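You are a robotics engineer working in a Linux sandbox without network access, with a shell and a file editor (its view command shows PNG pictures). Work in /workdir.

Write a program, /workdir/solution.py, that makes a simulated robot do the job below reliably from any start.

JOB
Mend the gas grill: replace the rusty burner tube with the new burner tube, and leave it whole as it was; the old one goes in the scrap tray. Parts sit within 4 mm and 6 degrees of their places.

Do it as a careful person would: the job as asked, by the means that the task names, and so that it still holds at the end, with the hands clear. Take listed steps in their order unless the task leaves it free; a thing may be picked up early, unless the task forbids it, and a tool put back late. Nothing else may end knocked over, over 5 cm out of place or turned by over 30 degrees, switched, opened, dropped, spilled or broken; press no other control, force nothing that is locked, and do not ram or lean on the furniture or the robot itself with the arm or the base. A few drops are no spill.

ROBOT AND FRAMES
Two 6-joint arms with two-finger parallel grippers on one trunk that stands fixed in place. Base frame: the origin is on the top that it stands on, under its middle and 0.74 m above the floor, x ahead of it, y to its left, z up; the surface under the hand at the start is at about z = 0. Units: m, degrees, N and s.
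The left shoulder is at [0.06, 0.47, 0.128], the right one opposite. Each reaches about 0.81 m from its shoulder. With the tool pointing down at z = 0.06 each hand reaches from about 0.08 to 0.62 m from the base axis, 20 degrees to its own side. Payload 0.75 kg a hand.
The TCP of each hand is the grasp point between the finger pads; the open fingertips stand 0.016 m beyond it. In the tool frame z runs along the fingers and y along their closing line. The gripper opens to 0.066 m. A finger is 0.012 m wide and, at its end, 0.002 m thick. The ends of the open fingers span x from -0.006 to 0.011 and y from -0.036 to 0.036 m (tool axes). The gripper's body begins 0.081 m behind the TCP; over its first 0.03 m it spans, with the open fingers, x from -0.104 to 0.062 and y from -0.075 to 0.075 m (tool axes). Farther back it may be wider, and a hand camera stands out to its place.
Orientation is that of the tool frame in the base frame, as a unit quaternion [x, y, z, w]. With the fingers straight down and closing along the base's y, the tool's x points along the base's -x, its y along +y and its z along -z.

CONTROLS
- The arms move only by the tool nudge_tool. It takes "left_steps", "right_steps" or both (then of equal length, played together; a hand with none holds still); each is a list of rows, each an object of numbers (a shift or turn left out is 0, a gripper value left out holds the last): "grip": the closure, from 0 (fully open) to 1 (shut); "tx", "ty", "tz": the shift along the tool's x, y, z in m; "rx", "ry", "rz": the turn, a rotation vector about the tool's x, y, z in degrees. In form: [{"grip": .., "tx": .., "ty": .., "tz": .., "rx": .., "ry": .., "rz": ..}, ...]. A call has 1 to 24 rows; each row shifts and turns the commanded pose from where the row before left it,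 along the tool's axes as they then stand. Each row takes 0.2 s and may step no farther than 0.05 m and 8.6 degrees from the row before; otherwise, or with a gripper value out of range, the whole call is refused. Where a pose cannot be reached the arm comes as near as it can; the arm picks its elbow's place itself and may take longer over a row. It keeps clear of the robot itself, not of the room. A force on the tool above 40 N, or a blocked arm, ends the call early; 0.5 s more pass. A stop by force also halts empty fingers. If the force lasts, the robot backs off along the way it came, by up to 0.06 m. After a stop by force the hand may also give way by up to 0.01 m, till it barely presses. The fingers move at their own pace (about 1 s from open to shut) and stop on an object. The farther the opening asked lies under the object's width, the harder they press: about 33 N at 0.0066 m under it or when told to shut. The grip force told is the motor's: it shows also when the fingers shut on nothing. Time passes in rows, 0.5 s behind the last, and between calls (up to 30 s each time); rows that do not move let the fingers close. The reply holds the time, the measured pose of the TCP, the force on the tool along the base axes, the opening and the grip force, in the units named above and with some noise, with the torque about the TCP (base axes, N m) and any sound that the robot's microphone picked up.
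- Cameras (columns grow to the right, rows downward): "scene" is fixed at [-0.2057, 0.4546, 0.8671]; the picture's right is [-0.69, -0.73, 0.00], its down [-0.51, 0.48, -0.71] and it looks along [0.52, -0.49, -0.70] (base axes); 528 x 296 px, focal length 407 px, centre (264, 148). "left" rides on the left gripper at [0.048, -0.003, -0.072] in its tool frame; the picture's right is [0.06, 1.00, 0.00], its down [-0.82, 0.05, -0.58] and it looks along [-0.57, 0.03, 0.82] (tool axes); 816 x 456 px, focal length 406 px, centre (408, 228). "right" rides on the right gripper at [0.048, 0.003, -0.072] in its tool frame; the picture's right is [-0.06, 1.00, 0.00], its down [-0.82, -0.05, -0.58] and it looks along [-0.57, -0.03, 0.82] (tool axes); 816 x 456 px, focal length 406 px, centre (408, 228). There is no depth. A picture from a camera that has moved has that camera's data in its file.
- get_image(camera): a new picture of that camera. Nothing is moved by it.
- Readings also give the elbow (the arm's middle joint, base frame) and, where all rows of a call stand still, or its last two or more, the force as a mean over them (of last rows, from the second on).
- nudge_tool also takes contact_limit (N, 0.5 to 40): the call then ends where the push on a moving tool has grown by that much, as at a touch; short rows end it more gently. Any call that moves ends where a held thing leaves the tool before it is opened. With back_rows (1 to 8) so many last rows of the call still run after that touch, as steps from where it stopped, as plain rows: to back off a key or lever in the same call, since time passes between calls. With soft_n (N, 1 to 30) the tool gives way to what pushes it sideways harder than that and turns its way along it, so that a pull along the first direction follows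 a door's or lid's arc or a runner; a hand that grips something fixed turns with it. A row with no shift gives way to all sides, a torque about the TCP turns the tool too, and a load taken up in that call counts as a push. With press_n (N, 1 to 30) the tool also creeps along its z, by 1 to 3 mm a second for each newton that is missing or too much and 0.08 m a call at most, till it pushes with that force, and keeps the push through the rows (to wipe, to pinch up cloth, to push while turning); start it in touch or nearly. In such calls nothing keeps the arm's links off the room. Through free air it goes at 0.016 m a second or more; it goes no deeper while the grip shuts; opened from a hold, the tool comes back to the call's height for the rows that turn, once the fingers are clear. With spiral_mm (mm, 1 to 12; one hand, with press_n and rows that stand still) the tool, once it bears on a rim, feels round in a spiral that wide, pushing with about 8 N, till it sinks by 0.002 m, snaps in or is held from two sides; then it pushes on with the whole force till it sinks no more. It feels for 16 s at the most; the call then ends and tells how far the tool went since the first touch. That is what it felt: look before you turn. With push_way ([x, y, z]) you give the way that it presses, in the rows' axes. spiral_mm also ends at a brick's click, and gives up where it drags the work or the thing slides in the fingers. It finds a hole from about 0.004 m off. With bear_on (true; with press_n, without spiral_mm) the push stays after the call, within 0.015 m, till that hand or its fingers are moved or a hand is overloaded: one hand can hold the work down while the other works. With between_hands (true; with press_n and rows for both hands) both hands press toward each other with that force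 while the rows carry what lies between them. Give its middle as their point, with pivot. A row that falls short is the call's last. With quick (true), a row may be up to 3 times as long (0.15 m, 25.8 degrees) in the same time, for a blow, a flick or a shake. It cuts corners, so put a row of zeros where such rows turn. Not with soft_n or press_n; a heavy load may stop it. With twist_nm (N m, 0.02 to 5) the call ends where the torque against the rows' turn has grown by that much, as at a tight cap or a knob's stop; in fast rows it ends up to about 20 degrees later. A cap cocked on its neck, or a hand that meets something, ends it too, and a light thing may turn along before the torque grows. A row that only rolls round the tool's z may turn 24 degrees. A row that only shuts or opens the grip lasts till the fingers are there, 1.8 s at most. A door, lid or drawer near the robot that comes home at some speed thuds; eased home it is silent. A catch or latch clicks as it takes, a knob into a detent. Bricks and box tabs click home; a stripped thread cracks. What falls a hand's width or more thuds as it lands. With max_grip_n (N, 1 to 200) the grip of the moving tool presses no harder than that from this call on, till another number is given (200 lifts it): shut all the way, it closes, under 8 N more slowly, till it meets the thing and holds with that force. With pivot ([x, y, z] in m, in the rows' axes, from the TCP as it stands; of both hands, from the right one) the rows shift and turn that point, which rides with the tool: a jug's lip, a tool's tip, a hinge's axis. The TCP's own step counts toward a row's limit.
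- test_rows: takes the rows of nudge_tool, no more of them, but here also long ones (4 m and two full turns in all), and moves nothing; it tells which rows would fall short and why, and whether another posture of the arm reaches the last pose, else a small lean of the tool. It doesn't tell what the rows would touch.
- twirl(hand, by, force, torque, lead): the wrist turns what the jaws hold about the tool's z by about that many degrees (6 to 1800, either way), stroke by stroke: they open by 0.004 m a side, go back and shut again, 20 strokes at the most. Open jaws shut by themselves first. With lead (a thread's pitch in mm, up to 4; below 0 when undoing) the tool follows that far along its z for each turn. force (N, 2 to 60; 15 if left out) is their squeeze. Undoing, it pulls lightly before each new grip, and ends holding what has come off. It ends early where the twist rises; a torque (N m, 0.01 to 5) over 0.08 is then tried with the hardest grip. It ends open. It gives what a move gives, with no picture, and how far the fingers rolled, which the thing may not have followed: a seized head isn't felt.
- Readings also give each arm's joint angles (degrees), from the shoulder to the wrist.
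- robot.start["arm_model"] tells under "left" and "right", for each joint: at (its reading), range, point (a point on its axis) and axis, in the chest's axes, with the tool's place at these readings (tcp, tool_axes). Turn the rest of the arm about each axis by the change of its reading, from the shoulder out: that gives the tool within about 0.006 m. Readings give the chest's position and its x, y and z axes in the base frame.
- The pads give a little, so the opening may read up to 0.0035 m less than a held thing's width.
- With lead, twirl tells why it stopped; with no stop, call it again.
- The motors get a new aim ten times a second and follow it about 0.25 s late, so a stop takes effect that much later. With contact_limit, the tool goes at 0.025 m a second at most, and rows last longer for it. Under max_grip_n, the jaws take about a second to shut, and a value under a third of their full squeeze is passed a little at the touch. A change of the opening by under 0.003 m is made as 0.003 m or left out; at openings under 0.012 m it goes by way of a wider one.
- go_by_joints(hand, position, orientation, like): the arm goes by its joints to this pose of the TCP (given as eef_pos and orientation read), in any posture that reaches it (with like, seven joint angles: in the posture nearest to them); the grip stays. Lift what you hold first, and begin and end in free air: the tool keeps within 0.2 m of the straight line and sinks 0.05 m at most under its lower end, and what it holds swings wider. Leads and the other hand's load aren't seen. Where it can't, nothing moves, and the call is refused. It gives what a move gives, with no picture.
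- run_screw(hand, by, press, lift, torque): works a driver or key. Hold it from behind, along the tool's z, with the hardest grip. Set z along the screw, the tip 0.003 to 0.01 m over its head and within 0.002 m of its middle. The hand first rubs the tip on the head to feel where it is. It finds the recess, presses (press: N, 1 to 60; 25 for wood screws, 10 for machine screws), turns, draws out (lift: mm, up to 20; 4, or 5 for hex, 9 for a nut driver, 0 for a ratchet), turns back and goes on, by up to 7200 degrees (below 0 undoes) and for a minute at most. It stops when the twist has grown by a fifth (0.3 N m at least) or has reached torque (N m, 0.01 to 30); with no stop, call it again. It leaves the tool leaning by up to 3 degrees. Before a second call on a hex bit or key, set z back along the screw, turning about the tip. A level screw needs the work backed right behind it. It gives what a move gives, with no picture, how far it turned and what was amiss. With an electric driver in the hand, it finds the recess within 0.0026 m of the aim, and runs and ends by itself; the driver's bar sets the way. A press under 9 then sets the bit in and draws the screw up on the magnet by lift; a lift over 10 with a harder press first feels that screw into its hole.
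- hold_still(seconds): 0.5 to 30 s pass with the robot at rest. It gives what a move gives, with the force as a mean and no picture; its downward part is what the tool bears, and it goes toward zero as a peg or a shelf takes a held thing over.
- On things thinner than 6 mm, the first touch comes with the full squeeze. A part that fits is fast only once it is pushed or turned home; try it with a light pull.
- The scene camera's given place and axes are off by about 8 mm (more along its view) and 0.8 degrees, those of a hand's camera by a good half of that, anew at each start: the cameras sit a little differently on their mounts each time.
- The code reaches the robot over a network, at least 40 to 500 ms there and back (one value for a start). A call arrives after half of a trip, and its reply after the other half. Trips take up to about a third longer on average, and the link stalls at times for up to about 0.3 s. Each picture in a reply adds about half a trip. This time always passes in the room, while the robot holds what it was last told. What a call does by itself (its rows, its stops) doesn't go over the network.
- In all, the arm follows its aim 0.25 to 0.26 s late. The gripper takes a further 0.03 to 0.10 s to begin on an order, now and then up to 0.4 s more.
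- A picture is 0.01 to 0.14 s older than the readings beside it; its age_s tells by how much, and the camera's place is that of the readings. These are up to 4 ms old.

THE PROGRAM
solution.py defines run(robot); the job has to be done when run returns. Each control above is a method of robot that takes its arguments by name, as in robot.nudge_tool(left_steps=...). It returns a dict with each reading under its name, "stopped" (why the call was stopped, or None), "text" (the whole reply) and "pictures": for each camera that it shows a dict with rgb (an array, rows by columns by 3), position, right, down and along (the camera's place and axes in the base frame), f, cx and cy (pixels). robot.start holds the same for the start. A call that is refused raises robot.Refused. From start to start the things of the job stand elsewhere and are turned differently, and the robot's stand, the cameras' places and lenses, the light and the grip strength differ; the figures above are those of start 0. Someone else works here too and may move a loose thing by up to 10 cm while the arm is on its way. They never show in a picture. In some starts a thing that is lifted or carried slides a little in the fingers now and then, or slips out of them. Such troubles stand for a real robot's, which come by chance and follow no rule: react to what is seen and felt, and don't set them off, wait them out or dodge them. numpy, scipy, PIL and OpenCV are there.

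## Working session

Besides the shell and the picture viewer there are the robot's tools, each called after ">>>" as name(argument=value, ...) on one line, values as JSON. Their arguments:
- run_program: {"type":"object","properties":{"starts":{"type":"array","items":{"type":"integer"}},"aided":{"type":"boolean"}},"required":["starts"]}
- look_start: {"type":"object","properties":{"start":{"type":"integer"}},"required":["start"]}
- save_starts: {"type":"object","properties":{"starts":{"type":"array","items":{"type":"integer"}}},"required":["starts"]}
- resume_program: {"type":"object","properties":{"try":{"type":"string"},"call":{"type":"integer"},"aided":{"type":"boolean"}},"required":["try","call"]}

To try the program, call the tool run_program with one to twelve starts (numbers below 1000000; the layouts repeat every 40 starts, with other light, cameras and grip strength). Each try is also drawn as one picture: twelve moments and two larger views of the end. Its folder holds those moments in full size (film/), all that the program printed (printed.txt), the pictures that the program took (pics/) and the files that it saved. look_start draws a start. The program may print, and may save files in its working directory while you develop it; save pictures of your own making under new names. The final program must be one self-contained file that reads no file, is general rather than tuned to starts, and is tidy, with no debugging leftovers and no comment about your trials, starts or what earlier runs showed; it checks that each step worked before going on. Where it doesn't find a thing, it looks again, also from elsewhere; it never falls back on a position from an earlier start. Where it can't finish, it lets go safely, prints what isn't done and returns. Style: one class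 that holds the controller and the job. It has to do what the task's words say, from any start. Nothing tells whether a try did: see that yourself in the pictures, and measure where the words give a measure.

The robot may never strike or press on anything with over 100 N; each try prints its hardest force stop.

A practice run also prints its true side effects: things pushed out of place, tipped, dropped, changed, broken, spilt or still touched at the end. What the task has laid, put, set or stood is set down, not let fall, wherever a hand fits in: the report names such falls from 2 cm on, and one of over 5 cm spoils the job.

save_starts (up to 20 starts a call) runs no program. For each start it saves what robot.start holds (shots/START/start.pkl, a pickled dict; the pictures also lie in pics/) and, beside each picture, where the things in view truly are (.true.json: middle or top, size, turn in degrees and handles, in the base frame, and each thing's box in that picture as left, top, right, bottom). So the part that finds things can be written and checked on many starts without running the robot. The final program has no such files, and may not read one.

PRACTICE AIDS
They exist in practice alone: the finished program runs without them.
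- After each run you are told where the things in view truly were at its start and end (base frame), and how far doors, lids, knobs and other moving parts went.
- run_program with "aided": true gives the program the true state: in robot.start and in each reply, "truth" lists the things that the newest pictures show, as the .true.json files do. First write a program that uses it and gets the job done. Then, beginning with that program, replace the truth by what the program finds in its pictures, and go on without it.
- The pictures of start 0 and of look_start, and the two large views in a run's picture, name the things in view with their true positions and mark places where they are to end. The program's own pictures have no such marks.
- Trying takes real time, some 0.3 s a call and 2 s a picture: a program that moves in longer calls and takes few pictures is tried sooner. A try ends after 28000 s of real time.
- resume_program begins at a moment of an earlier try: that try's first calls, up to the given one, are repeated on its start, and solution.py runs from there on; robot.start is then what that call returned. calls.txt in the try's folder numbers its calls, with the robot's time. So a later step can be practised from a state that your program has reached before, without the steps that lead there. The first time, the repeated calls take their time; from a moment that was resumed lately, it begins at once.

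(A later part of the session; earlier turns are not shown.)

```bash
cd /workdir; wc -l src/*.py dev/*.py; cat src/00_head.py src/10_vision.py
```

```text
   119 src/00_head.py
   226 src/10_vision.py
   215 src/20_models.py
   206 src/25_plan.py
   249 src/30_control.py
    92 src/35_find.py
    59 src/40_choose.py
   173 src/45_job.py
     9 dev/an1.py
    12 dev/bm.py
    13 dev/bm2.py
    18 dev/crop.py
    79 dev/devtail.py
    38 dev/dv.py
    26 dev/e1.py
    20 dev/e10.py
    24 dev/e2.py
    29 dev/e3.py
    25 dev/e4.py
    27 dev/e5.py
    44 dev/e6.py
    42 dev/e7.py
    57 dev/e8.py
    21 dev/e9.py
    45 dev/explib.py
    41 dev/f1.py
    16 dev/f2.py
    24 dev/f3.py
    29 dev/f4.py
    23 dev/f5.py
    36 dev/f6.py
    32 dev/f7.py
    34 dev/kin0.py
    18 dev/lm.py
    13 dev/mont.py
    41 dev/nv.py
    10 dev/old.py
    38 dev/p1.py
    18 dev/p2.py
    11 dev/p3.py
    12 dev/reach.py
    10 dev/sv.py
     8 dev/t1.py
    10 dev/t10.py
    12 dev/t11.py
    12 dev/t2.py
    41 dev/t3.py
     8 dev/t4.py
    11 dev/t5.py
    18 dev/t6.py
     8 dev/t7.py
     8 dev/t8.py
    20 dev/t9.py
    11 dev/tab.py
    21 dev/tab2.py
    12 dev/top.py
    57 dev/vis0.py
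    70 dev/vis1.py
  2601 total
"""Replace the rusty burner tube of a gas grill with two arms and their hand cameras.

Poses are 4 x 4 matrices in the base frame, lengths are metres, angles are degrees.
"""
from itertools import permutations, product
from types import SimpleNamespace

import cv2
import numpy as np
from numpy.linalg import inv, norm
from scipy.optimize import least_squares
from scipy.spatial.transform import Rotation

HANDS = ("left", "right")


# ---------------------------------------------------------------- geometry

def shift(x=0.0, y=0.0, z=0.0):
    """A translation; the arguments may be arrays."""
    x, y, z = np.broadcast_arrays(x, y, z)
    pose = np.tile(np.eye(4), x.shape + (1, 1))
    pose[..., :3, 3] = np.stack([x, y, z], -1)
    return pose


def turn(axis, angle):
    """A rotation about "x", "y" or "z"; the angle may be an array."""
    angle = np.radians(angle)
    i, j = {"x": (1, 2), "y": (2, 0), "z": (0, 1)}[axis]
    pose = np.tile(np.eye(4), np.shape(angle) + (1, 1))
    pose[..., i, i] = pose[..., j, j] = np.cos(angle)
    pose[..., j, i] = np.sin(angle)
    pose[..., i, j] = -np.sin(angle)
    return pose


def from_vector(v):
    """The pose with translation v[:3] and rotation vector v[3:] in radians."""
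    pose = shift(*v[:3])
    pose[:3, :3] = cv2.Rodrigues(np.array(v[3:], float))[0]
    return pose


def to_vector(pose):
    return np.r_[pose[:3, 3], Rotation.from_matrix(pose[:3, :3]).as_rotvec()]


def apply(pose, points):
    return points @ np.swapaxes(pose[..., :3, :3], -1, -2) + pose[..., None, :3, 3]


def gap(a, b):
    """Distance and angle between two poses."""
    v = to_vector(inv(a) @ b)
    return norm(v[:3]), np.degrees(norm(v[3:]))


def yaw_of(pose):
    return np.degrees(np.arctan2(pose[1, 0], pose[0, 0]))


def tilt_of(pose):
    return np.degrees(np.arccos(np.clip(pose[2, 2], -1, 1)))


def flat(x, y, yaw, z=0.0):
    return shift(x, y, z) @ turn("z", yaw)


def raised(pose, dz):
    return shift(z=dz) @ pose


def pointing_down(yaw, pitch=0.0, roll=0.0):
    """Tool axes that face the direction yaw; pitch swings the fingertips forward."""
    return turn("z", yaw) @ turn("y", -pitch) @ turn("x", roll) @ turn("y", 180)


# ---------------------------------------------------------------- the arms

SHOULDER = {"left": np.array([0.06, 0.47, 0.128]), "right": np.array([0.06, -0.47, 0.128])}
UPPER_ARM = (0.05955, 0.3)
FOREARM = 0.3
WRIST_TO_TCP = 0.2
JOINT_LOW = np.array([-170, -100, 24.5, -120, 12, -170])
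JOINT_HIGH = np.array([170, 67, 165, 120, 123, 170])
FULL_OPENING = 0.066


def forward(hand, q):
    """Pose of the TCP for joint angles q[..., 6]."""
    q = np.moveaxis(np.asarray(q, float), -1, 0)
    return (shift(*SHOULDER[hand]) @ turn("z", -q[0]) @ turn("y", q[1])
            @ shift(UPPER_ARM[0], 0, UPPER_ARM[1]) @ turn("y", q[2]) @ shift(z=FOREARM)
            @ turn("z", -q[3]) @ turn("y", q[4]) @ turn("z", -q[5]) @ shift(z=WRIST_TO_TCP))


def inverse(hand, pose):
    """Elbow-up joint angles for TCP poses; out of reach, the elbow comes out straight."""
    wrist = pose[..., :3, 3] - WRIST_TO_TCP * pose[..., :3, 2] - SHOULDER[hand]
    waist = -np.arctan2(wrist[..., 1], wrist[..., 0])
    upper, crank = np.hypot(*UPPER_ARM), np.arctan2(*UPPER_ARM)
    bend = np.arccos(np.clip(((wrist ** 2).sum(-1) - upper ** 2 - FOREARM ** 2)
                             / (2 * upper * FOREARM), -1, 1))
    lean = (np.arctan2(np.hypot(wrist[..., 0], wrist[..., 1]), wrist[..., 2])
            - np.arctan2(FOREARM * np.sin(bend), upper + FOREARM * np.cos(bend)))
    m = turn("y", -np.degrees(lean + bend)) @ turn("z", np.degrees(waist)) @ pose
    return np.degrees(np.stack([
        waist, lean - crank, bend + crank, -np.arctan2(m[..., 1, 2], m[..., 0, 2]),
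        np.arccos(np.clip(m[..., 2, 2], -1, 1)), -np.arctan2(m[..., 2, 1], -m[..., 2, 0])], -1))


def read_pose(reply, hand):
    pose = shift(*reply[hand + "_eef_pos"])
    pose[:3, :3] = Rotation.from_quat(reply[hand + "_orientation"]).as_matrix()
    return pose


# ---------------------------------------------------------------- seeing edges

GREY, RED, YELLOW, EITHER = range(4)
POINT, TANGENT, BRIGHT, FACING = (slice(i, i + 3) for i in (0, 3, 6, 9))
RADIUS, CHANNEL = 12, 13


def edge(a, b, bright, count, channel=GREY, radius=0.0, facing=(0, 0, 0)):
    """Samples of a straight edge; bright points to the side with more of the channel.

    With a radius it is one flank of a bright round bar whose axis runs from a to b.
    With facing, it shows only to a camera on that side.
    """
    a, b = np.array(a, float), np.array(b, float)
    points = a + np.outer((np.arange(count) + 0.5) / count, b - a)
    rest = np.r_[(b - a) / norm(b - a), bright, facing, radius, channel]
    return np.c_[points, np.tile(rest, (count, 1))]


def bar(a, b, radius, count, channel=GREY):
    return np.vstack([edge(a, b, (0, 0, 0), count, channel, s * radius) for s in (-1, 1)])


def spot(centre, u, v, count):
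    """Samples round a dark ellipse with the half axes u and v."""
    angles = np.arange(count) * 2 * np.pi / count
    rays = np.outer(np.cos(angles), u) + np.outer(np.sin(angles), v)
    sides = np.outer(-np.sin(angles), u) + np.outer(np.cos(angles), v)
    normal = np.cross(u, v)
    return np.vstack([edge(centre + ray - side, centre + ray + side, ray, 1,
                           facing=normal / norm(normal)) for ray, side in zip(rays, sides)])


def moved(model, pose):
    model = model.copy()
    model[:, POINT] = apply(pose, model[:, POINT])
    for column in (TANGENT, BRIGHT, FACING):
        model[:, column] = model[:, column] @ pose[:3, :3].T
    return model


def gradients(rgb, blur):
    """For grey, red and yellow, the gradient of a measure that hardly depends on the light."""
    r, g, b = np.moveaxis(cv2.GaussianBlur(rgb.astype(np.float32), (0, 0), blur), -1, 0)
    grey = (r + g + b) / 3
    channels = (60 * np.log(grey + 25), 120 * (r - (g + b) / 2) / (grey + 60),
                100 * ((r + g) / 2 - b) / (grey + 60))
    return [np.dstack([cv2.Sobel(c, cv2.CV_32F, 1, 0), cv2.Sobel(c, cv2.CV_32F, 0, 1)]) / 8
            for c in channels]


def make_view(picture):
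    axes = Rotation.from_matrix(np.c_[picture["right"], picture["down"], picture["along"]])
    pose = shift(*picture["position"])
    pose[:3, :3] = axes.as_matrix()
    rgb = np.ascontiguousarray(picture["rgb"])
    return SimpleNamespace(rgb=rgb, pose=pose, f=picture["f"], slopes=gradients(rgb, 0.6),
                           centre=np.array([picture["cx"], picture["cy"]]) - 0.5,
                           hidden=np.zeros(rgb.shape[:2], np.uint8))


def pixels(view, points):
    """Where points in the camera's frame show in its picture."""
    depth = points[..., 2:]
    return np.where(depth > 0.015, view.f * points[..., :2] / np.maximum(depth, 0.015)
                    + view.centre, -1000.0)


def sample(image, uv, outside=0, mode=cv2.INTER_LINEAR):
    return cv2.remap(image, uv.astype(np.float32), None, mode, borderValue=outside)


def hide(view, points, margin=4):
    """Mark the convex outline of points in the base frame as hidden from the view."""
    points = apply(inv(view.pose), points)
    points[:, 2] = np.maximum(points[:, 2], 0.016)
    outline = cv2.convexHull(pixels(view, points).astype(np.int32))
    cv2.fillConvexPoly(view.hidden, outline, 1)
    cv2.polylines(view.hidden, [outline], True, 1, 2 * margin)


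def outline_in(view, model, pose):
    """Points in the camera's frame, their normals in the picture and whether they face it."""
    model = moved(model, inv(view.pose) @ pose)
    points, radius = model[:, POINT], model[:, RADIUS]
    across = np.cross(model[:, TANGENT], points)
    across /= norm(across, axis=1, keepdims=True) + 1e-12
    side = np.where(radius != 0, -np.sign(radius), np.sign((across * model[:, BRIGHT]).sum(1)))
    normals = across[:, :2] / (norm(across[:, :2], axis=1, keepdims=True) + 1e-12)
    facing = -(model[:, FACING] * points).sum(1) / norm(points, axis=1)
    shows = (facing > 0.3) | ~model[:, FACING].any(1)
    return points + across * radius[:, None], normals * side[:, None], shows


def match_edges(view, model, pose, reach):
    """Look along each sample's normal, reach pixels either way, for the edge it stands for."""
    points, normals, shows = outline_in(view, model, pose)
    uv = pixels(view, points)
    steps = np.arange(-reach - 0.5, reach + 0.6, 0.5)
    rays = uv[:, None] + normals[:, None] * steps[:, None]
    strength = np.zeros(rays.shape[:2])
    for channel in np.unique(model[:, CHANNEL]).astype(int):
        rows = model[:, CHANNEL] == channel
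        nx, ny = normals[rows].T[:, :, None]
        for source in ((GREY, RED) if channel == EITHER else (channel,)):
            gx, gy = np.moveaxis(sample(view.slopes[source], rays[rows], 0, cv2.INTER_CUBIC), -1, 0)
            along = np.abs(gx * nx + gy * ny) if channel == EITHER else gx * nx + gy * ny
            strength[rows] += np.maximum(along - np.abs(gx * ny - gy * nx), 0)
    hidden = sample(view.hidden, rays, 1, cv2.INTER_NEAREST) > 0
    strength[hidden] = 0
    before, here, after = strength[:, :-2], strength[:, 1:-1], strength[:, 2:]
    peaks = (here >= before) & (here > after) & (here > 1.5)
    merit = peaks * np.sqrt(here) * np.exp(-0.85 * (steps[1:-1] / reach) ** 2)
    best = np.arange(len(uv)), merit.argmax(1)
    curve = np.minimum(before[best] - 2 * here[best] + after[best], -1e-6)
    offset = steps[1:-1][best[1]] + 0.25 * (before[best] - after[best]) / curve
    shows &= ~hidden[:, len(steps) // 2]
    return uv + normals * offset[:, None], normals, shows & (merit[best] > 0), shows


def fit(view, model, pose, frame, sigma, reaches, start=np.zeros(6)):
    """Move the model onto the picture's edges.

    The pose may change by about sigma (metres, degrees) along and round the axes of frame.
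    """
    sigma = np.r_[sigma[:3], np.radians(sigma[3:])]
    v, local = start * sigma, inv(frame) @ pose
    hits, shows = np.zeros(0), np.zeros(1)
    for reach in reaches:
        found, normals, good, shows = match_edges(view, model, frame @ from_vector(v) @ local, reach)
        if good.sum() < 6:
            hits = np.zeros(0)
            break
        found, normals, used = found[good], normals[good], model[good]
        scale = max(0.8, reach / 4)
        axes = inv(view.pose) @ frame
        for _ in range(3):
            points = outline_in(view, used, frame @ from_vector(v) @ local)[0]
            miss = ((pixels(view, points) - found) * normals).sum(1)
            pull = np.c_[normals, -(normals * points[:, :2]).sum(1) / points[:, 2]]
            pull = (pull * view.f / points[:, 2:]) @ axes[:3, :3]
            slope = np.c_[pull, np.cross(apply(inv(axes), points) - v[:3], pull)]
            weight = 1 / (1 + (miss / scale) ** 2) / (2 * scale) ** 2
            normal = (slope.T * weight) @ slope + np.diag(sigma ** -2)
            v = v - np.linalg.solve(normal, (slope.T * weight) @ miss + v / sigma ** 2)
        hits = np.exp(-0.5 * (miss / 1.2) ** 2)
    return SimpleNamespace(pose=frame @ from_vector(v) @ local, hits=hits.sum(),
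                           share=hits.sum() / max(shows.sum(), 20),
                           merit=hits.sum() - 0.3 * shows.sum() - 0.5 * norm(v / sigma) ** 2)


def best_fit(view, model, pose, frame, sigma, reaches, tries):
    """The best of several fits, begun from scattered poses."""
    starts = np.random.default_rng(0).normal(size=(tries, 6)) * (np.arange(tries) > 0)[:, None]
    return max((fit(view, model, pose, frame, sigma, reaches, s) for s in starts),
               key=lambda result: result.merit)


def top_view(view, centre, half, z, cell):
    """The picture drawn onto the level z round centre, and which cells it really shows."""
    ticks = np.arange(-round(half / cell), round(half / cell) + 1) * cell
    x, y = np.meshgrid(centre[0] + ticks, centre[1] + ticks)
    uv = pixels(view, apply(inv(view.pose), np.dstack([x, y, np.full_like(x, z)])))
    distance = norm(view.pose[:3, 3] - (centre[0], centre[1], z))
    smooth = cv2.GaussianBlur(view.rgb, (0, 0), max(0.3, 0.35 * cell * view.f / distance))
    return sample(smooth, uv), sample(view.hidden, uv, 1, cv2.INTER_NEAREST) == 0


def scan(view, model, resting, centre, half, yaws, count, cell=0.002, slack=1):
    """Slide and turn a resting model over a square; return the poses that suit the edges best."""
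    model = moved(model, resting)
    level = np.median(model[:, 2])
    size = round(half / cell)
    pad = round((norm(model[:, :2], axis=1).max() + 0.06) / cell)
    rgb, shown = top_view(view, centre, (size + pad) * cell, level, cell)
    shown = cv2.erode(shown.astype(np.uint8), np.ones((3, 3))).astype(np.float32)
    slopes, responses = gradients(rgb, 0.5), {}

    def response(channel, octant):
        if (channel, octant) not in responses:
            nx, ny = np.cos(octant * np.pi / 8), np.sin(octant * np.pi / 8)
            total = 0
            for source in ((GREY, RED) if channel == EITHER else (channel,)):
                gx, gy = np.moveaxis(slopes[source], -1, 0)
                along = np.abs(gx * nx + gy * ny) if channel == EITHER else gx * nx + gy * ny
                total = total + np.maximum(along - 1.5 * np.abs(gx * ny - gy * nx), 0)
            total = cv2.dilate((total / (total + 3) * shown).astype(np.float32),
                               np.ones((2 * slack + 1,) * 2))
            responses[channel, octant] = (total - cv2.blur(total, (15, 15)) / 2 - 0.1) * shown
        return responses[channel, octant]

    eye = view.pose[:3, 3]
    scores = np.zeros((len(yaws), 2 * size + 1, 2 * size + 1), np.float32)
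    for score, yaw in zip(scores, yaws):
        points, normals, shows = outline_in(view, model, flat(*centre[:2], yaw))
        marks = []
        for ray in (points, points + 1e-4 * np.c_[-normals[:, 1], normals[:, 0], 0 * shows]):
            ray = ray @ view.pose[:3, :3].T
            marks.append(eye[:2] + ray[:, :2] * (level - eye[2]) / ray[:, 2:])
        run = marks[1] - marks[0]
        octants = np.round(np.arctan2(run[:, 0], -run[:, 1]) * 8 / np.pi).astype(int) % 16
        cells = np.clip(np.round((marks[0] - centre[:2]) / cell).astype(int), -pad, pad) + pad
        for (i, j), octant, channel in zip(cells[shows], octants[shows], model[shows, CHANNEL]):
            score += response(int(channel), octant)[j:j + 2 * size + 1, i:i + 2 * size + 1]
    poses = []
    for _ in range(count):
        k, j, i = np.unravel_index(scores.argmax(), scores.shape)
        poses.append(flat(centre[0] + (i - size) * cell, centre[1] + (j - size) * cell, yaws[k])
                     @ resting)
        alike = np.abs((np.asarray(yaws) - yaws[k] + 180) % 360 - 180) < 10
        scores[alike, max(j - 3, 0):j + 4, max(i - 3, 0):i + 4] = -np.inf
    return poses


def reaches_for(view, pose, distance):
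    """How many pixels to search, round by round, for something up to that far from pose."""
    first = np.clip(distance * view.f / norm(view.pose[:3, 3] - pose[:3, 3]), 5, 30)
    return [round(first), round(0.6 * first), max(round(0.3 * first), 3), 3, 2]


def colours_at(view, points):
    """Red, green and blue at those of the points, in the base frame, that the view shows."""
    uv = pixels(view, apply(inv(view.pose), points))[None]
    return sample(view.rgb, uv)[sample(view.hidden, uv, 1, cv2.INTER_NEAREST) == 0].T + 8.0
```

```bash
cd /workdir; cat src/20_models.py src/25_plan.py
```

```text
# ---------------------------------------------------------------- the things

RIM = (0.166, 0.116, 0.128)
HALF_PITCH = 0.084


def rim_edges():
    a, b, z = RIM
    return np.vstack([edge((s * a, -b, z), (s * a, b, z), (s, 0, 0), 30, RED) for s in (-1, 1)]
                     + [edge((-a, s * b, z), (a, s * b, z), (0, s, 0), 40, RED) for s in (-1, 1)])


def grate_edges():
    rows = [bar((-0.07, y, 0.0155), (0.07, y, 0.0155), 0.0024, 8) for y in np.arange(-5, 6) * 0.022]
    for s in (-1, 1):
        rows.append(edge((s * 0.08, -0.112, 0.018), (s * 0.08, 0.112, 0.018), (-s, 0, 0), 40))
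        rows += [edge((s * 0.074, y - 0.006, 0.018), (s * 0.074, y + 0.006, 0.018), (s, 0, 0), 2)
                 for y in np.arange(-4.5, 5) * 0.022]
        rows += [edge((s * 0.074, e * 0.114, 0.018), (s * 0.08, e * 0.114, 0.018), (0, -e, 0), 3)
                 for e in (-1, 1)]
    return np.vstack(rows)


def shield_edges():
    rows = []
    for s in (-1, 1):
        for y in np.arange(-2, 3) * 0.0492:
            rows += [edge((s * 0.026, y + e * 0.0146, 0.0129), (s * 0.002, y + e * 0.0146, 0.025),
                          (0, -e, 0), 5) for e in (-1, 1)]
            rows.append(edge((s * 0.0281, y - 0.014, 0.0119), (s * 0.0281, y + 0.014, 0.0119),
                             (-s, 0, 0), 6, EITHER))
        for y in np.arange(-1.5, 2) * 0.0492:
            rows += [edge((s * x, y - 0.008, 0.0118), (s * x, y + 0.008, 0.0118), (s * e, 0, 0), 3)
                     for x, e in ((0.0281, -1), (0.0259, 1))]
    return np.vstack(rows)


def tube_edges():
    """The collar with its window lies toward -y, the tab with its hole toward +y."""
    rows = [bar((0, -0.076, 0.013), (0, 0.06, 0.013), 0.01106, 24, EITHER),
            bar((0, -0.106, 0.013), (0, -0.082, 0.013), 0.013, 5, EITHER),
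            edge((-0.011, 0.0693, 0.0238), (0.011, 0.0693, 0.0238), (0, 1, 0), 20, EITHER),
            edge((-0.014, 0.1095, 0.0025), (0.014, 0.1095, 0.0025), (0, -1, 0), 8, EITHER),
            spot(np.array([0, 0.0983, 0.0025]), (0.0035, 0, 0), (0, 0.0035, 0), 10)]
    rows[-2][:, FACING], rows[-1][:, FACING] = (0, 0.21, 0.98), (0, 0.37, 0.93)
    ports = np.vstack([spot(np.array([0, k * 0.008, 0.0111]), (0.00104, 0, 0), (0, 0.00104, 0),
                            8 if abs(k) == 8 else 4) for k in range(-8, 9)])
    ports[:, FACING] *= 1.6
    for s in (-1, 1):
        rows += [moved(ports, shift(z=0.013) @ turn("y", s * 38)),
                 edge((s * 0.0141, 0.088, 0.0025), (s * 0.0141, 0.1095, 0.0025), (-s, 0, 0), 6, EITHER),
                 edge((s * 0.0038, -0.1017, 0.0258), (s * 0.0038, -0.0863, 0.0258), (s, 0, 0), 6),
                 edge((-0.0038, s * 0.0077 - 0.094, 0.0258), (0.0038, s * 0.0077 - 0.094, 0.0258),
                      (0, s, 0), 6)]
    return np.vstack(rows)


def finger_edges(opening):
    rows = []
    for s in (-1, 1):
        y = s * opening / 2
        rows += [edge((-0.0022, y, 0.016), (-0.019, y + s * 0.0047, -0.03), (0, -s, 0), 20),
                 edge((0.0077, y, 0.016), (-0.0022, y, 0.016), (0, -s, 0), 8),
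                 edge((0.0077, y + s * 0.0017, 0.016), (0.0139, y + s * 0.0153, -0.015),
                      (1, 0, 0.3), 20)]
    return np.vstack(rows)


def finger_hull(opening, side):
    """Corners, in the tool's frame, of what a finger hides from its camera."""
    corners = np.array([(-0.0022, 0, 0.016), (0.0077, 0, 0.016), (0.0077, 0.0017, 0.016),
                        (-0.026, 0.0068, -0.05), (0.0185, 0.0255, -0.038), (0.012, 0.06, -0.05),
                        (-0.026, 0.09, -0.05)])
    return (corners + (0, opening / 2, 0)) * (1, side, 1)


def tray_edges():
    a, b, z = 0.06, 0.14, 0.028
    return np.vstack([edge((s * a, 0.01 - b, z), (s * a, b - 0.01, z), (-s, 0, 0), 30, YELLOW)
                      for s in (-1, 1)]
                     + [edge((0.01 - a, s * b, z), (a - 0.01, s * b, z), (0, -s, 0), 15, YELLOW)
                        for s in (-1, 1)])


def box_corners(size):
    """Corners of a box of half width, half length and height that stands on its origin."""
    return np.array(list(product((-size[0], size[0]), (-size[1], size[1]), (0, size[2]))))


def make_tray():
    return SimpleNamespace(name="scrap tray", edges=tray_edges(), size=(0.06, 0.14, 0.028), period=0,
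                           turns=(0, 180), pose=None, seen=False)


def make_part(grasps, **facts):
    """A part of the grill.

    seat is its pose in the grill, and up to entry above that it can touch what guides it there.
    The fingers come opened to spread and close on width. Its pattern repeats along y with period.
    solids are boxes that hide what lies behind it. Each grasp is a pose of the TCP in the part's
    frame, its cost and whether the hand fits into the firebox that way.
    """
    part = SimpleNamespace(**facts, pose=None, seen=False, held=None, untouched=True)
    part.grasps, part.awkward, part.narrow = (np.array(column) for column in zip(*grasps))
    part.shunned = {hand: np.zeros(len(grasps)) for hand in HANDS}
    part.corners = box_corners(part.size)
    part.solids = facts.get("solids", [part.corners])
    part.outline = np.array(list(product((-1, 0, 1), np.linspace(-1, 1, 9), [0]))) * part.size
    return part


def make_grate():
    grasps = [(shift(0, y, 0.0155) @ pointing_down(facing, pitch, roll) @ shift(z=-0.0065),
               (pitch / 35) ** 2 + (roll / 8) ** 2 + 10 * abs(y), True)
              for facing, pitch, roll, y in product((0, 180), (0, 8, 16, 24), (-5, 0, 5),
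                                                    (-0.022, 0, 0.022))]
    solids = ([box_corners((0.08, 0.0025, 0.005)) + (0, k * 0.022, 0.013) for k in range(-5, 6)]
              + [box_corners((0.003, 0.114, 0.006)) + (s * 0.077, 0, 0.012) for s in (-1, 1)])
    return make_part(grasps, name="grate", edges=grate_edges(), size=(0.08, 0.114, 0.018),
                     solids=solids, seat=shift(HALF_PITCH, 0, 0.107), entry=0.013, offcentre=0,
                     spread=0.058, width=0.0466, period=0.022, turns=(0, 180), rolls=(0,))


def make_shield():
    grasps = [(shift(0, y, 0.008) @ pointing_down(facing, pitch) @ shift(z=-0.012),
               (pitch / 35) ** 2 + 25 * abs(y), True)
              for facing, pitch, y in product((90, -90), (0, 7, 14, 21), (-0.012, 0, 0.012))]
    return make_part(grasps, name="heat shield", edges=shield_edges(), size=(0.028, 0.113, 0.026),
                     seat=shift(HALF_PITCH, 0, 0.075), entry=0.016, offcentre=0,
                     spread=FULL_OPENING, width=0.0556, period=0.0492, turns=(0, 180), rolls=(0,))


def make_tube(name):
    grasps = [(shift(0, y, 0.013) @ pointing_down(facing, pitch, roll)
               @ shift(z=-0.0065 - (roll / 240) ** 2),
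               (pitch / 35) ** 2 + (roll / 12) ** 2 + 60 * abs(y), pitch <= 15 and abs(roll) <= 7)
              for facing, pitch, roll, y in product((90, -90), (0, 7, 15, 28), (-16, -7, 0, 7, 16),
                                                    (-0.008, 0, 0.008))]
    return make_part(grasps, name=name, edges=tube_edges(), size=(0.014, 0.11, 0.026),
                     seat=shift(HALF_PITCH, 0.004, 0.046), entry=0.024, offcentre=0.004,
                     spread=0.042, width=0.0205, period=0.008, turns=(0,), rolls=range(-45, 46, 15))


def rustiness(view, tube):
    """For points on the back of a tube at that pose, whether they show the colour of rust."""
    back = np.array(list(product(np.linspace(-0.008, 0.008, 9), np.linspace(-0.1, 0.07, 170), [0.02])))
    r, g, b = colours_at(view, apply(tube, back))
    return (r > 1.3 * g) & (r < 2.4 * g) & (g > 1.1 * b)


def yellowness(view, tray):
    floor = np.array(list(product(np.linspace(-0.04, 0.04, 9), np.linspace(-0.12, 0.12, 25), [0.004])))
    r, g, b = colours_at(view, apply(tray, floor))
    return (g > 1.5 * b) & (r < 1.6 * g)


def share_of(flags):
    return flags.sum() / max(len(flags), 1)


def track(view, thing, pose, frame, sigma, trusted=False):
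    """Fit a thing near pose, also one step of its pattern to either side.

    A trusted pose is not given up for such a step as long as it suits the picture.
    """
    if trusted:
        first = best_fit(view, thing.edges, pose, frame, sigma, reaches_for(view, pose, 0.002), 4)
        if first.share > 0.6 and abs((inv(pose) @ first.pose)[1, 3]) < 0.0025:
            return first
    first = best_fit(view, thing.edges, pose, frame, sigma, reaches_for(view, pose, 2.5 * max(sigma[:3])), 6)
    if not thing.period or first.share < 0.3:
        return first
    results = [fit(view, thing.edges, first.pose @ shift(y=k * thing.period), frame, sigma, (3, 2))
               for k in (-1, 0, 1)]
    return max(results, key=lambda r: r.merit - 3 * norm(r.pose[:3, 3] - pose[:3, 3]) / thing.period)


def track_in_hand(view, part):
    """Fit a held part; it may have slid, swung or rolled between the pads."""
    pose, pads = view.tool @ part.held, view.tool @ shift(z=0.007)
    edges = part.edges.copy()
    edges[~edges[:, FACING].any(1), CHANNEL] = EITHER
    part = SimpleNamespace(**{**vars(part), "edges": edges})
    sigma = (0.0015, 0.001, 0.0015, 2, 1.5, 1)
    result = track(view, part, pose, pads, sigma, trusted=True)
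    if result.share > 0.6:
        return result
    axis = shift(z=part.size[2] / 2)
    starts = [pads @ shift(x, 0, z) @ turn("y", swing) @ inv(pads) @ pose @ axis @ turn("y", roll) @ inv(axis)
              for x, z, swing, roll in product((0,) if part.rolls[1:] else (-0.008, 0, 0.008), (0, 0.004),
                                               (-30, -20, -12, -6, 0, 6, 12, 20, 30), part.rolls)]
    sigma = (0.003, 0.001, 0.002, 6 if part.rolls[1:] else 2, 4, 1)
    results = [fit(view, part.edges[::2], start, pads, sigma, (20, 12, 6, 3)) for start in starts]
    results = [track(view, part, r.pose, pads, sigma) for r in sorted(results, key=lambda r: -r.merit)[:3]]
    return max(results, key=lambda r: r.merit)


def alike(thing, pose, other):
    """Of the poses that look the same for a thing, the one that is turned most like other."""
    return min((pose @ turn("z", yaw) for yaw in thing.turns), key=lambda p: gap(p, other)[1])


def sits(part, pose, goal, within=0.0025):
    """Whether no corner of the part at pose is farther than within from where it is at goal."""
    miss = apply(alike(part, pose, goal), part.corners) - apply(goal, part.corners)
    return np.abs(miss[:, 2]).max() < within and norm(miss[:, :2], axis=1).max() < within + 0.0015


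OTHER_HALF = np.vstack([rim_edges(), moved(grate_edges(), shift(-HALF_PITCH, 0, 0.107))])
WHOLE_GRILL = np.vstack([OTHER_HALF, moved(grate_edges(), shift(HALF_PITCH, 0, 0.107))])
GRILL_BOXES = ((0.173, 0.123, 0.128), (0.206, 0.055, 0.11), (0.16, 0.136, 0.1), (0.1, 0.156, 0.09))
ROBOT_BOXES = [(shift(x=-0.1), (0.115, 0.025, 1)), (shift(), (0.045, 0.045, 0.09))] + [
    (flat(*SHOULDER[hand][:2], yaw), (0.11, 0.05, 1)) for hand in HANDS for yaw in (0, 45, 90, 135)]


# ---------------------------------------------------------------- planning

LONGEST_REACH = 0.599
WIDEST_BEARING = 75
CARRY_HEIGHT = 0.146
STRAIGHT_RISE = 0.03
LEANS = (0, 4, 8, 12, 16, 20)
IMPOSSIBLE = 30
HANDOVER_COST = 2.5
SEAT, TABLE, TRAY = "seat", "table", "tray"
MAP_CENTRE, MAP_HALF, MAP_CELL = np.array([0.3, 0.0]), 0.8, 0.005
MAP_SHAPE = (2 * round(MAP_HALF / MAP_CELL) + 1,) * 2
MAP_LEVELS = (0.034, 0.114, 0.134)


def wrist_of(hand, tools):
    return tools[..., :3, 3] - WRIST_TO_TCP * tools[..., :3, 2] - SHOULDER[hand]


def inward(hand, wrist):
    """How far the arm has swung from straight ahead toward the trunk."""
    return -np.sign(SHOULDER[hand][1]) * np.degrees(np.arctan2(wrist[..., 1], wrist[..., 0]))


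def within_reach(hand, pose):
    """The pose, shifted on its level as far as the arm's length and the trunk demand."""
    wrist = wrist_of(hand, pose)
    radius = min(norm(wrist[:2]), np.sqrt(max(LONGEST_REACH ** 2 - wrist[2] ** 2, 0.01)))
    bearing = np.radians(min(inward(hand, wrist), WIDEST_BEARING)) * -np.sign(SHOULDER[hand][1])
    return shift(*(radius * np.array([np.cos(bearing), np.sin(bearing)]) - wrist[:2])) @ pose


def polar(hand, point):
    """Bearing and level distance of a point from a shoulder."""
    x, y = np.asarray(point)[:2] - SHOULDER[hand][:2]
    return np.degrees(np.arctan2(y, x)), np.hypot(x, y)


def arc(hand, start, goal):
    """Poses that swing round the shoulder, drawing in and rising early, reaching out late."""
    q0, q1 = inverse(hand, start), inverse(hand, goal)
    spin = (q0[0] - q1[0]) + (q1[5] - q0[5])
    rest = goal[:3, :3] @ start[:3, :3].T @ turn("z", -spin)[:3, :3]
    spin += np.degrees(np.arctan2(rest[1, 0] - rest[0, 1], rest[0, 0] + rest[1, 1]))
    lean = to_vector(inv(turn("z", spin) @ start) @ goal)[3:]
    (b0, r0), (b1, r1) = polar(hand, start[:3, 3]), polar(hand, goal[:3, 3])
    z0, z1 = start[2, 3], goal[2, 3]
    inner, upper = min(r0, r1, 0.55 - 0.003 * min(abs(b1 - b0), 50)), max(z0, z1)
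    length = np.radians(abs(b1 - b0)) * inner + 1.5 * (r0 + r1 - 2 * inner + abs(z1 - z0))
    count = 2 + int(max(length / 0.022, (abs(spin) + np.degrees(norm(lean))) / 4.2))
    poses = []
    for t in np.sin(np.arange(1, count) / count * np.pi / 2) ** 2:
        early, late = (1 - t) ** 3, t ** 3
        pose = turn("z", t * spin) @ start @ from_vector(np.r_[0, 0, 0, t * lean])
        pose[:3, 3] = (flat(*SHOULDER[hand][:2], b0 + t * (b1 - b0))
                       @ shift(inner + early * (r0 - inner) + late * (r1 - inner), 0,
                               upper + early * (z0 - upper) + late * (z1 - upper)))[:3, 3]
        poses.append(within_reach(hand, pose))
    return np.array(poses + [goal])


def lifted(hand, part, poses, lean, rise=None):
    """The part on its way up from poses, by default at the height where it is carried.

    Once free of its seat it moves midway between the walls and leans, so that the wrist comes
    nearer to the shoulder.
    """
    top = np.maximum(CARRY_HEIGHT - poses[..., 2, 3], STRAIGHT_RISE + 0.01)
    rise = top if rise is None else np.minimum(rise, top)
    away = np.einsum("...i,...ij->...j", poses[..., :2, 3] - SHOULDER[hand][:2], poses[..., :2, :2])
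    angle = lean * np.clip((rise - STRAIGHT_RISE) / (top - STRAIGHT_RISE), 0, 1) / norm(away, axis=-1)
    pitch, roll = np.clip(angle * away[..., 1], -10, 10), -angle * away[..., 0]
    dip = np.radians(part.size[1] * np.abs(pitch) + part.size[0] * np.abs(roll))
    middle = shift(0, np.interp(rise - STRAIGHT_RISE, (0, 0.02), (0, -part.offcentre)), part.size[2] / 2)
    return (shift(z=rise + dip) @ poses @ middle @ turn("x", pitch) @ turn("y", roll)
            @ shift(z=-part.size[2] / 2))


def stretch(hand, tools):
    """A cost that rises as the arm straightens or nears the trunk, and steeply where it cannot go."""
    wrist = wrist_of(hand, tools)
    reach, spare = norm(wrist, axis=-1), WIDEST_BEARING - inward(hand, wrist)
    return (np.maximum(10 * reach - 5, 0) ** 2 + 3000 * np.maximum(reach - LONGEST_REACH, 0)
            + np.maximum(1 - spare / 3, 0) / 2 + 20 * np.maximum(-spare, 0))


def lift_costs(hand, part, poses, grasps):
    """For each lean, pose and grasp, what it costs to lift the part."""
    return np.array([stretch(hand, lifted(hand, part, poses, lean)[..., None, :, :] @ grasps) + lean / 25
                     for lean in LEANS])


def gripper_points(spread):
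    """Points on the fingers, the camera and the underside of the gripper, in the tool's frame."""
    half = [(0.003, spread / 2 + 0.002, 0.016), (0.01, spread / 2 + 0.015, -0.015),
            (0, spread / 2 + 0.042, -0.05), (0.07, 0.022, -0.062), (0.062, 0.02, -0.081),
            (-0.104, 0.02, -0.081)] + [(x, 0.07, -0.081) for x in (-0.104, -0.05, 0.005, 0.062)]
    return np.vstack([half, np.array(half) * (1, -1, 1)])


def map_cells(points):
    cells = np.round((points[..., :2] - MAP_CENTRE + MAP_HALF) / MAP_CELL).astype(np.int32)
    return np.clip(cells, 0, MAP_SHAPE[0] - 1)


def footprints(boxes, above=0.0):
    """A map of the table that is 1 under the boxes that stand taller than above."""
    covered = np.zeros(MAP_SHAPE, np.uint8)
    for pose, size in boxes:
        corners = apply(pose, box_corners(size))
        if corners[:, 2].max() > above:
            cv2.fillConvexPoly(covered, cv2.convexHull(map_cells(corners)), 1)
    return covered


def bare_table(views, boxes):
    """A map of the table between the boxes, and beyond them where a view shows its plain colour."""
    between = np.zeros(MAP_SHAPE, np.uint8)
    corners = [apply(pose, box_corners(np.add(size, 0.02))) for pose, size in boxes]
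    cv2.fillConvexPoly(between, cv2.convexHull(map_cells(np.vstack(corners))), 1)
    x, y = np.meshgrid(*(np.linspace(c - MAP_HALF, c + MAP_HALF, MAP_SHAPE[0]) for c in MAP_CENTRE))
    bare, square = between.copy(), np.ones((5, 5))
    for view in views:
        for points in corners[len(ROBOT_BOXES):]:
            hide(view, points)
        rgb, shown = top_view(view, MAP_CENTRE, MAP_HALF, 0, MAP_CELL)
        r, g, b = np.moveaxis(np.log(cv2.medianBlur(rgb, 3) + 8.0), -1, 0)
        colour = np.dstack([g / 0.45, (r - g) / 0.05, (b - g) / 0.05])
        shown &= np.hypot(x - view.pose[0, 3], y - view.pose[1, 3]) < 0.5
        surely = shown & ((between > 0) | (np.hypot(x - view.pose[0, 3], y - view.pose[1, 3]) < 0.2))
        if surely.sum() > 200:
            plain = shown & (np.abs(colour - np.median(colour[surely], axis=0)).max(-1) < 1)
            bare |= cv2.morphologyEx(plain.astype(np.uint8), cv2.MORPH_OPEN, square)
    return (cv2.erode(cv2.morphologyEx(bare, cv2.MORPH_CLOSE, square), np.ones((9, 9))) | between) > 0


def crowding_map(boxes, bare):
    """For each level over the table, what it costs to be near the boxes or off the bare table."""
    doubtful = cv2.GaussianBlur(1 - bare.astype(np.float32), (0, 0), 0.015 / MAP_CELL)
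    layers = []
    for level, weight in zip((0,) + MAP_LEVELS, (4, 3, 3, 2)):
        room = cv2.distanceTransform(1 - footprints(boxes, level), cv2.DIST_L2, 5) * MAP_CELL
        layers.append(np.interp(room, (0, 0.005, 0.012, 0.025, 0.05), (20, 6, 1.5, 0.4, 0))
                      + weight * doubtful ** 2)
    return np.array(layers)


def crowding(costs, points):
    cells = map_cells(points)
    met = costs[np.searchsorted(MAP_LEVELS, points[..., 2]), cells[..., 1], cells[..., 0]]
    return met.max(-1) + met.mean(-1)


def effort(hand, part, poses, costs):
    """For each pose and grasp, what it costs to take or set the part there.

    costs is a crowding map, or None within the grill.
    """
    tools = poses[:, None] @ part.grasps
    q = inverse(hand, tools)
    beyond = np.maximum(JOINT_LOW + 8 - q, q - JOINT_HIGH + 8).clip(0)
    beyond[..., 2] *= q[..., 2] > 90
    total = (stretch(hand, raised(tools, STRAIGHT_RISE)) + beyond.sum(-1) + (q[..., 5] / 250) ** 2
             + lift_costs(hand, part, poses, part.grasps).min(0))
    if costs is None:
        return total + stretch(hand, tools) + IMPOSSIBLE * ~part.narrow
    return total + crowding(costs, apply(tools, gripper_points(part.spread)))


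def table_spots(part, hands, costs, count=1200):
    """Roomy places for the part on the table that these arms may reach, and their costs."""
    x, y = (a.ravel() for a in np.meshgrid(np.arange(0, 0.7, 0.015), np.arange(-0.7, 0.7, 0.015)))
    radii = np.array([np.hypot(x - SHOULDER[hand][0], y - SHOULDER[hand][1]) for hand in hands])
    near = (radii.min(0) > 0.27) & (radii.max(0) < (0.66 if len(set(hands)) > 1 else 0.5))
    poses = (shift(x[near], y[near])[:, None] @ turn("z", np.arange(0, 360, 15))).reshape(-1, 4, 4)
    crowded = crowding(costs, apply(poses, part.outline))
    guess = crowded + sum(np.maximum(10 * r[near] - 5, 0).repeat(24) ** 2 for r in radii)
    best = np.argsort(guess + np.random.default_rng(0).random(len(guess)))[:count]
    return poses[best], crowded[best]


def over(container, size, pose):
    """Whether the middle of a thing lies within the outline of a container."""
    return bool((np.abs((inv(container) @ pose)[:2, 3]) < size[:2]).all())


def best_lean(hand, part, pose, grasp):
    return LEANS[lift_costs(hand, part, pose, grasp[None]).argmin()]


def cheapest(hand, part, poses, total, costs, place):
    """Of the moves with the least total, the best one when its way through the air counts too."""
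    ways = []
    for index in np.argsort(total, axis=None)[:120:8]:
        i, j = np.unravel_index(index, total.shape)
        if ways and total[i, j] > min(way.cost for way in ways):
            break
        grasp = part.grasps[j]
        path = arc(hand, *(lifted(hand, part, pose, best_lean(hand, part, pose, grasp)) @ grasp
                           for pose in (part.pose, poses[i])))
        points = np.vstack([gripper_points(part.width), apply(inv(grasp), part.outline)])
        ways.append(SimpleNamespace(cost=total[i, j] + crowding(costs, apply(path, points)).max(),
                                    hand=hand, index=j, grasp=grasp, goal=poses[i], place=place))
    return min(ways, key=lambda way: way.cost)
```

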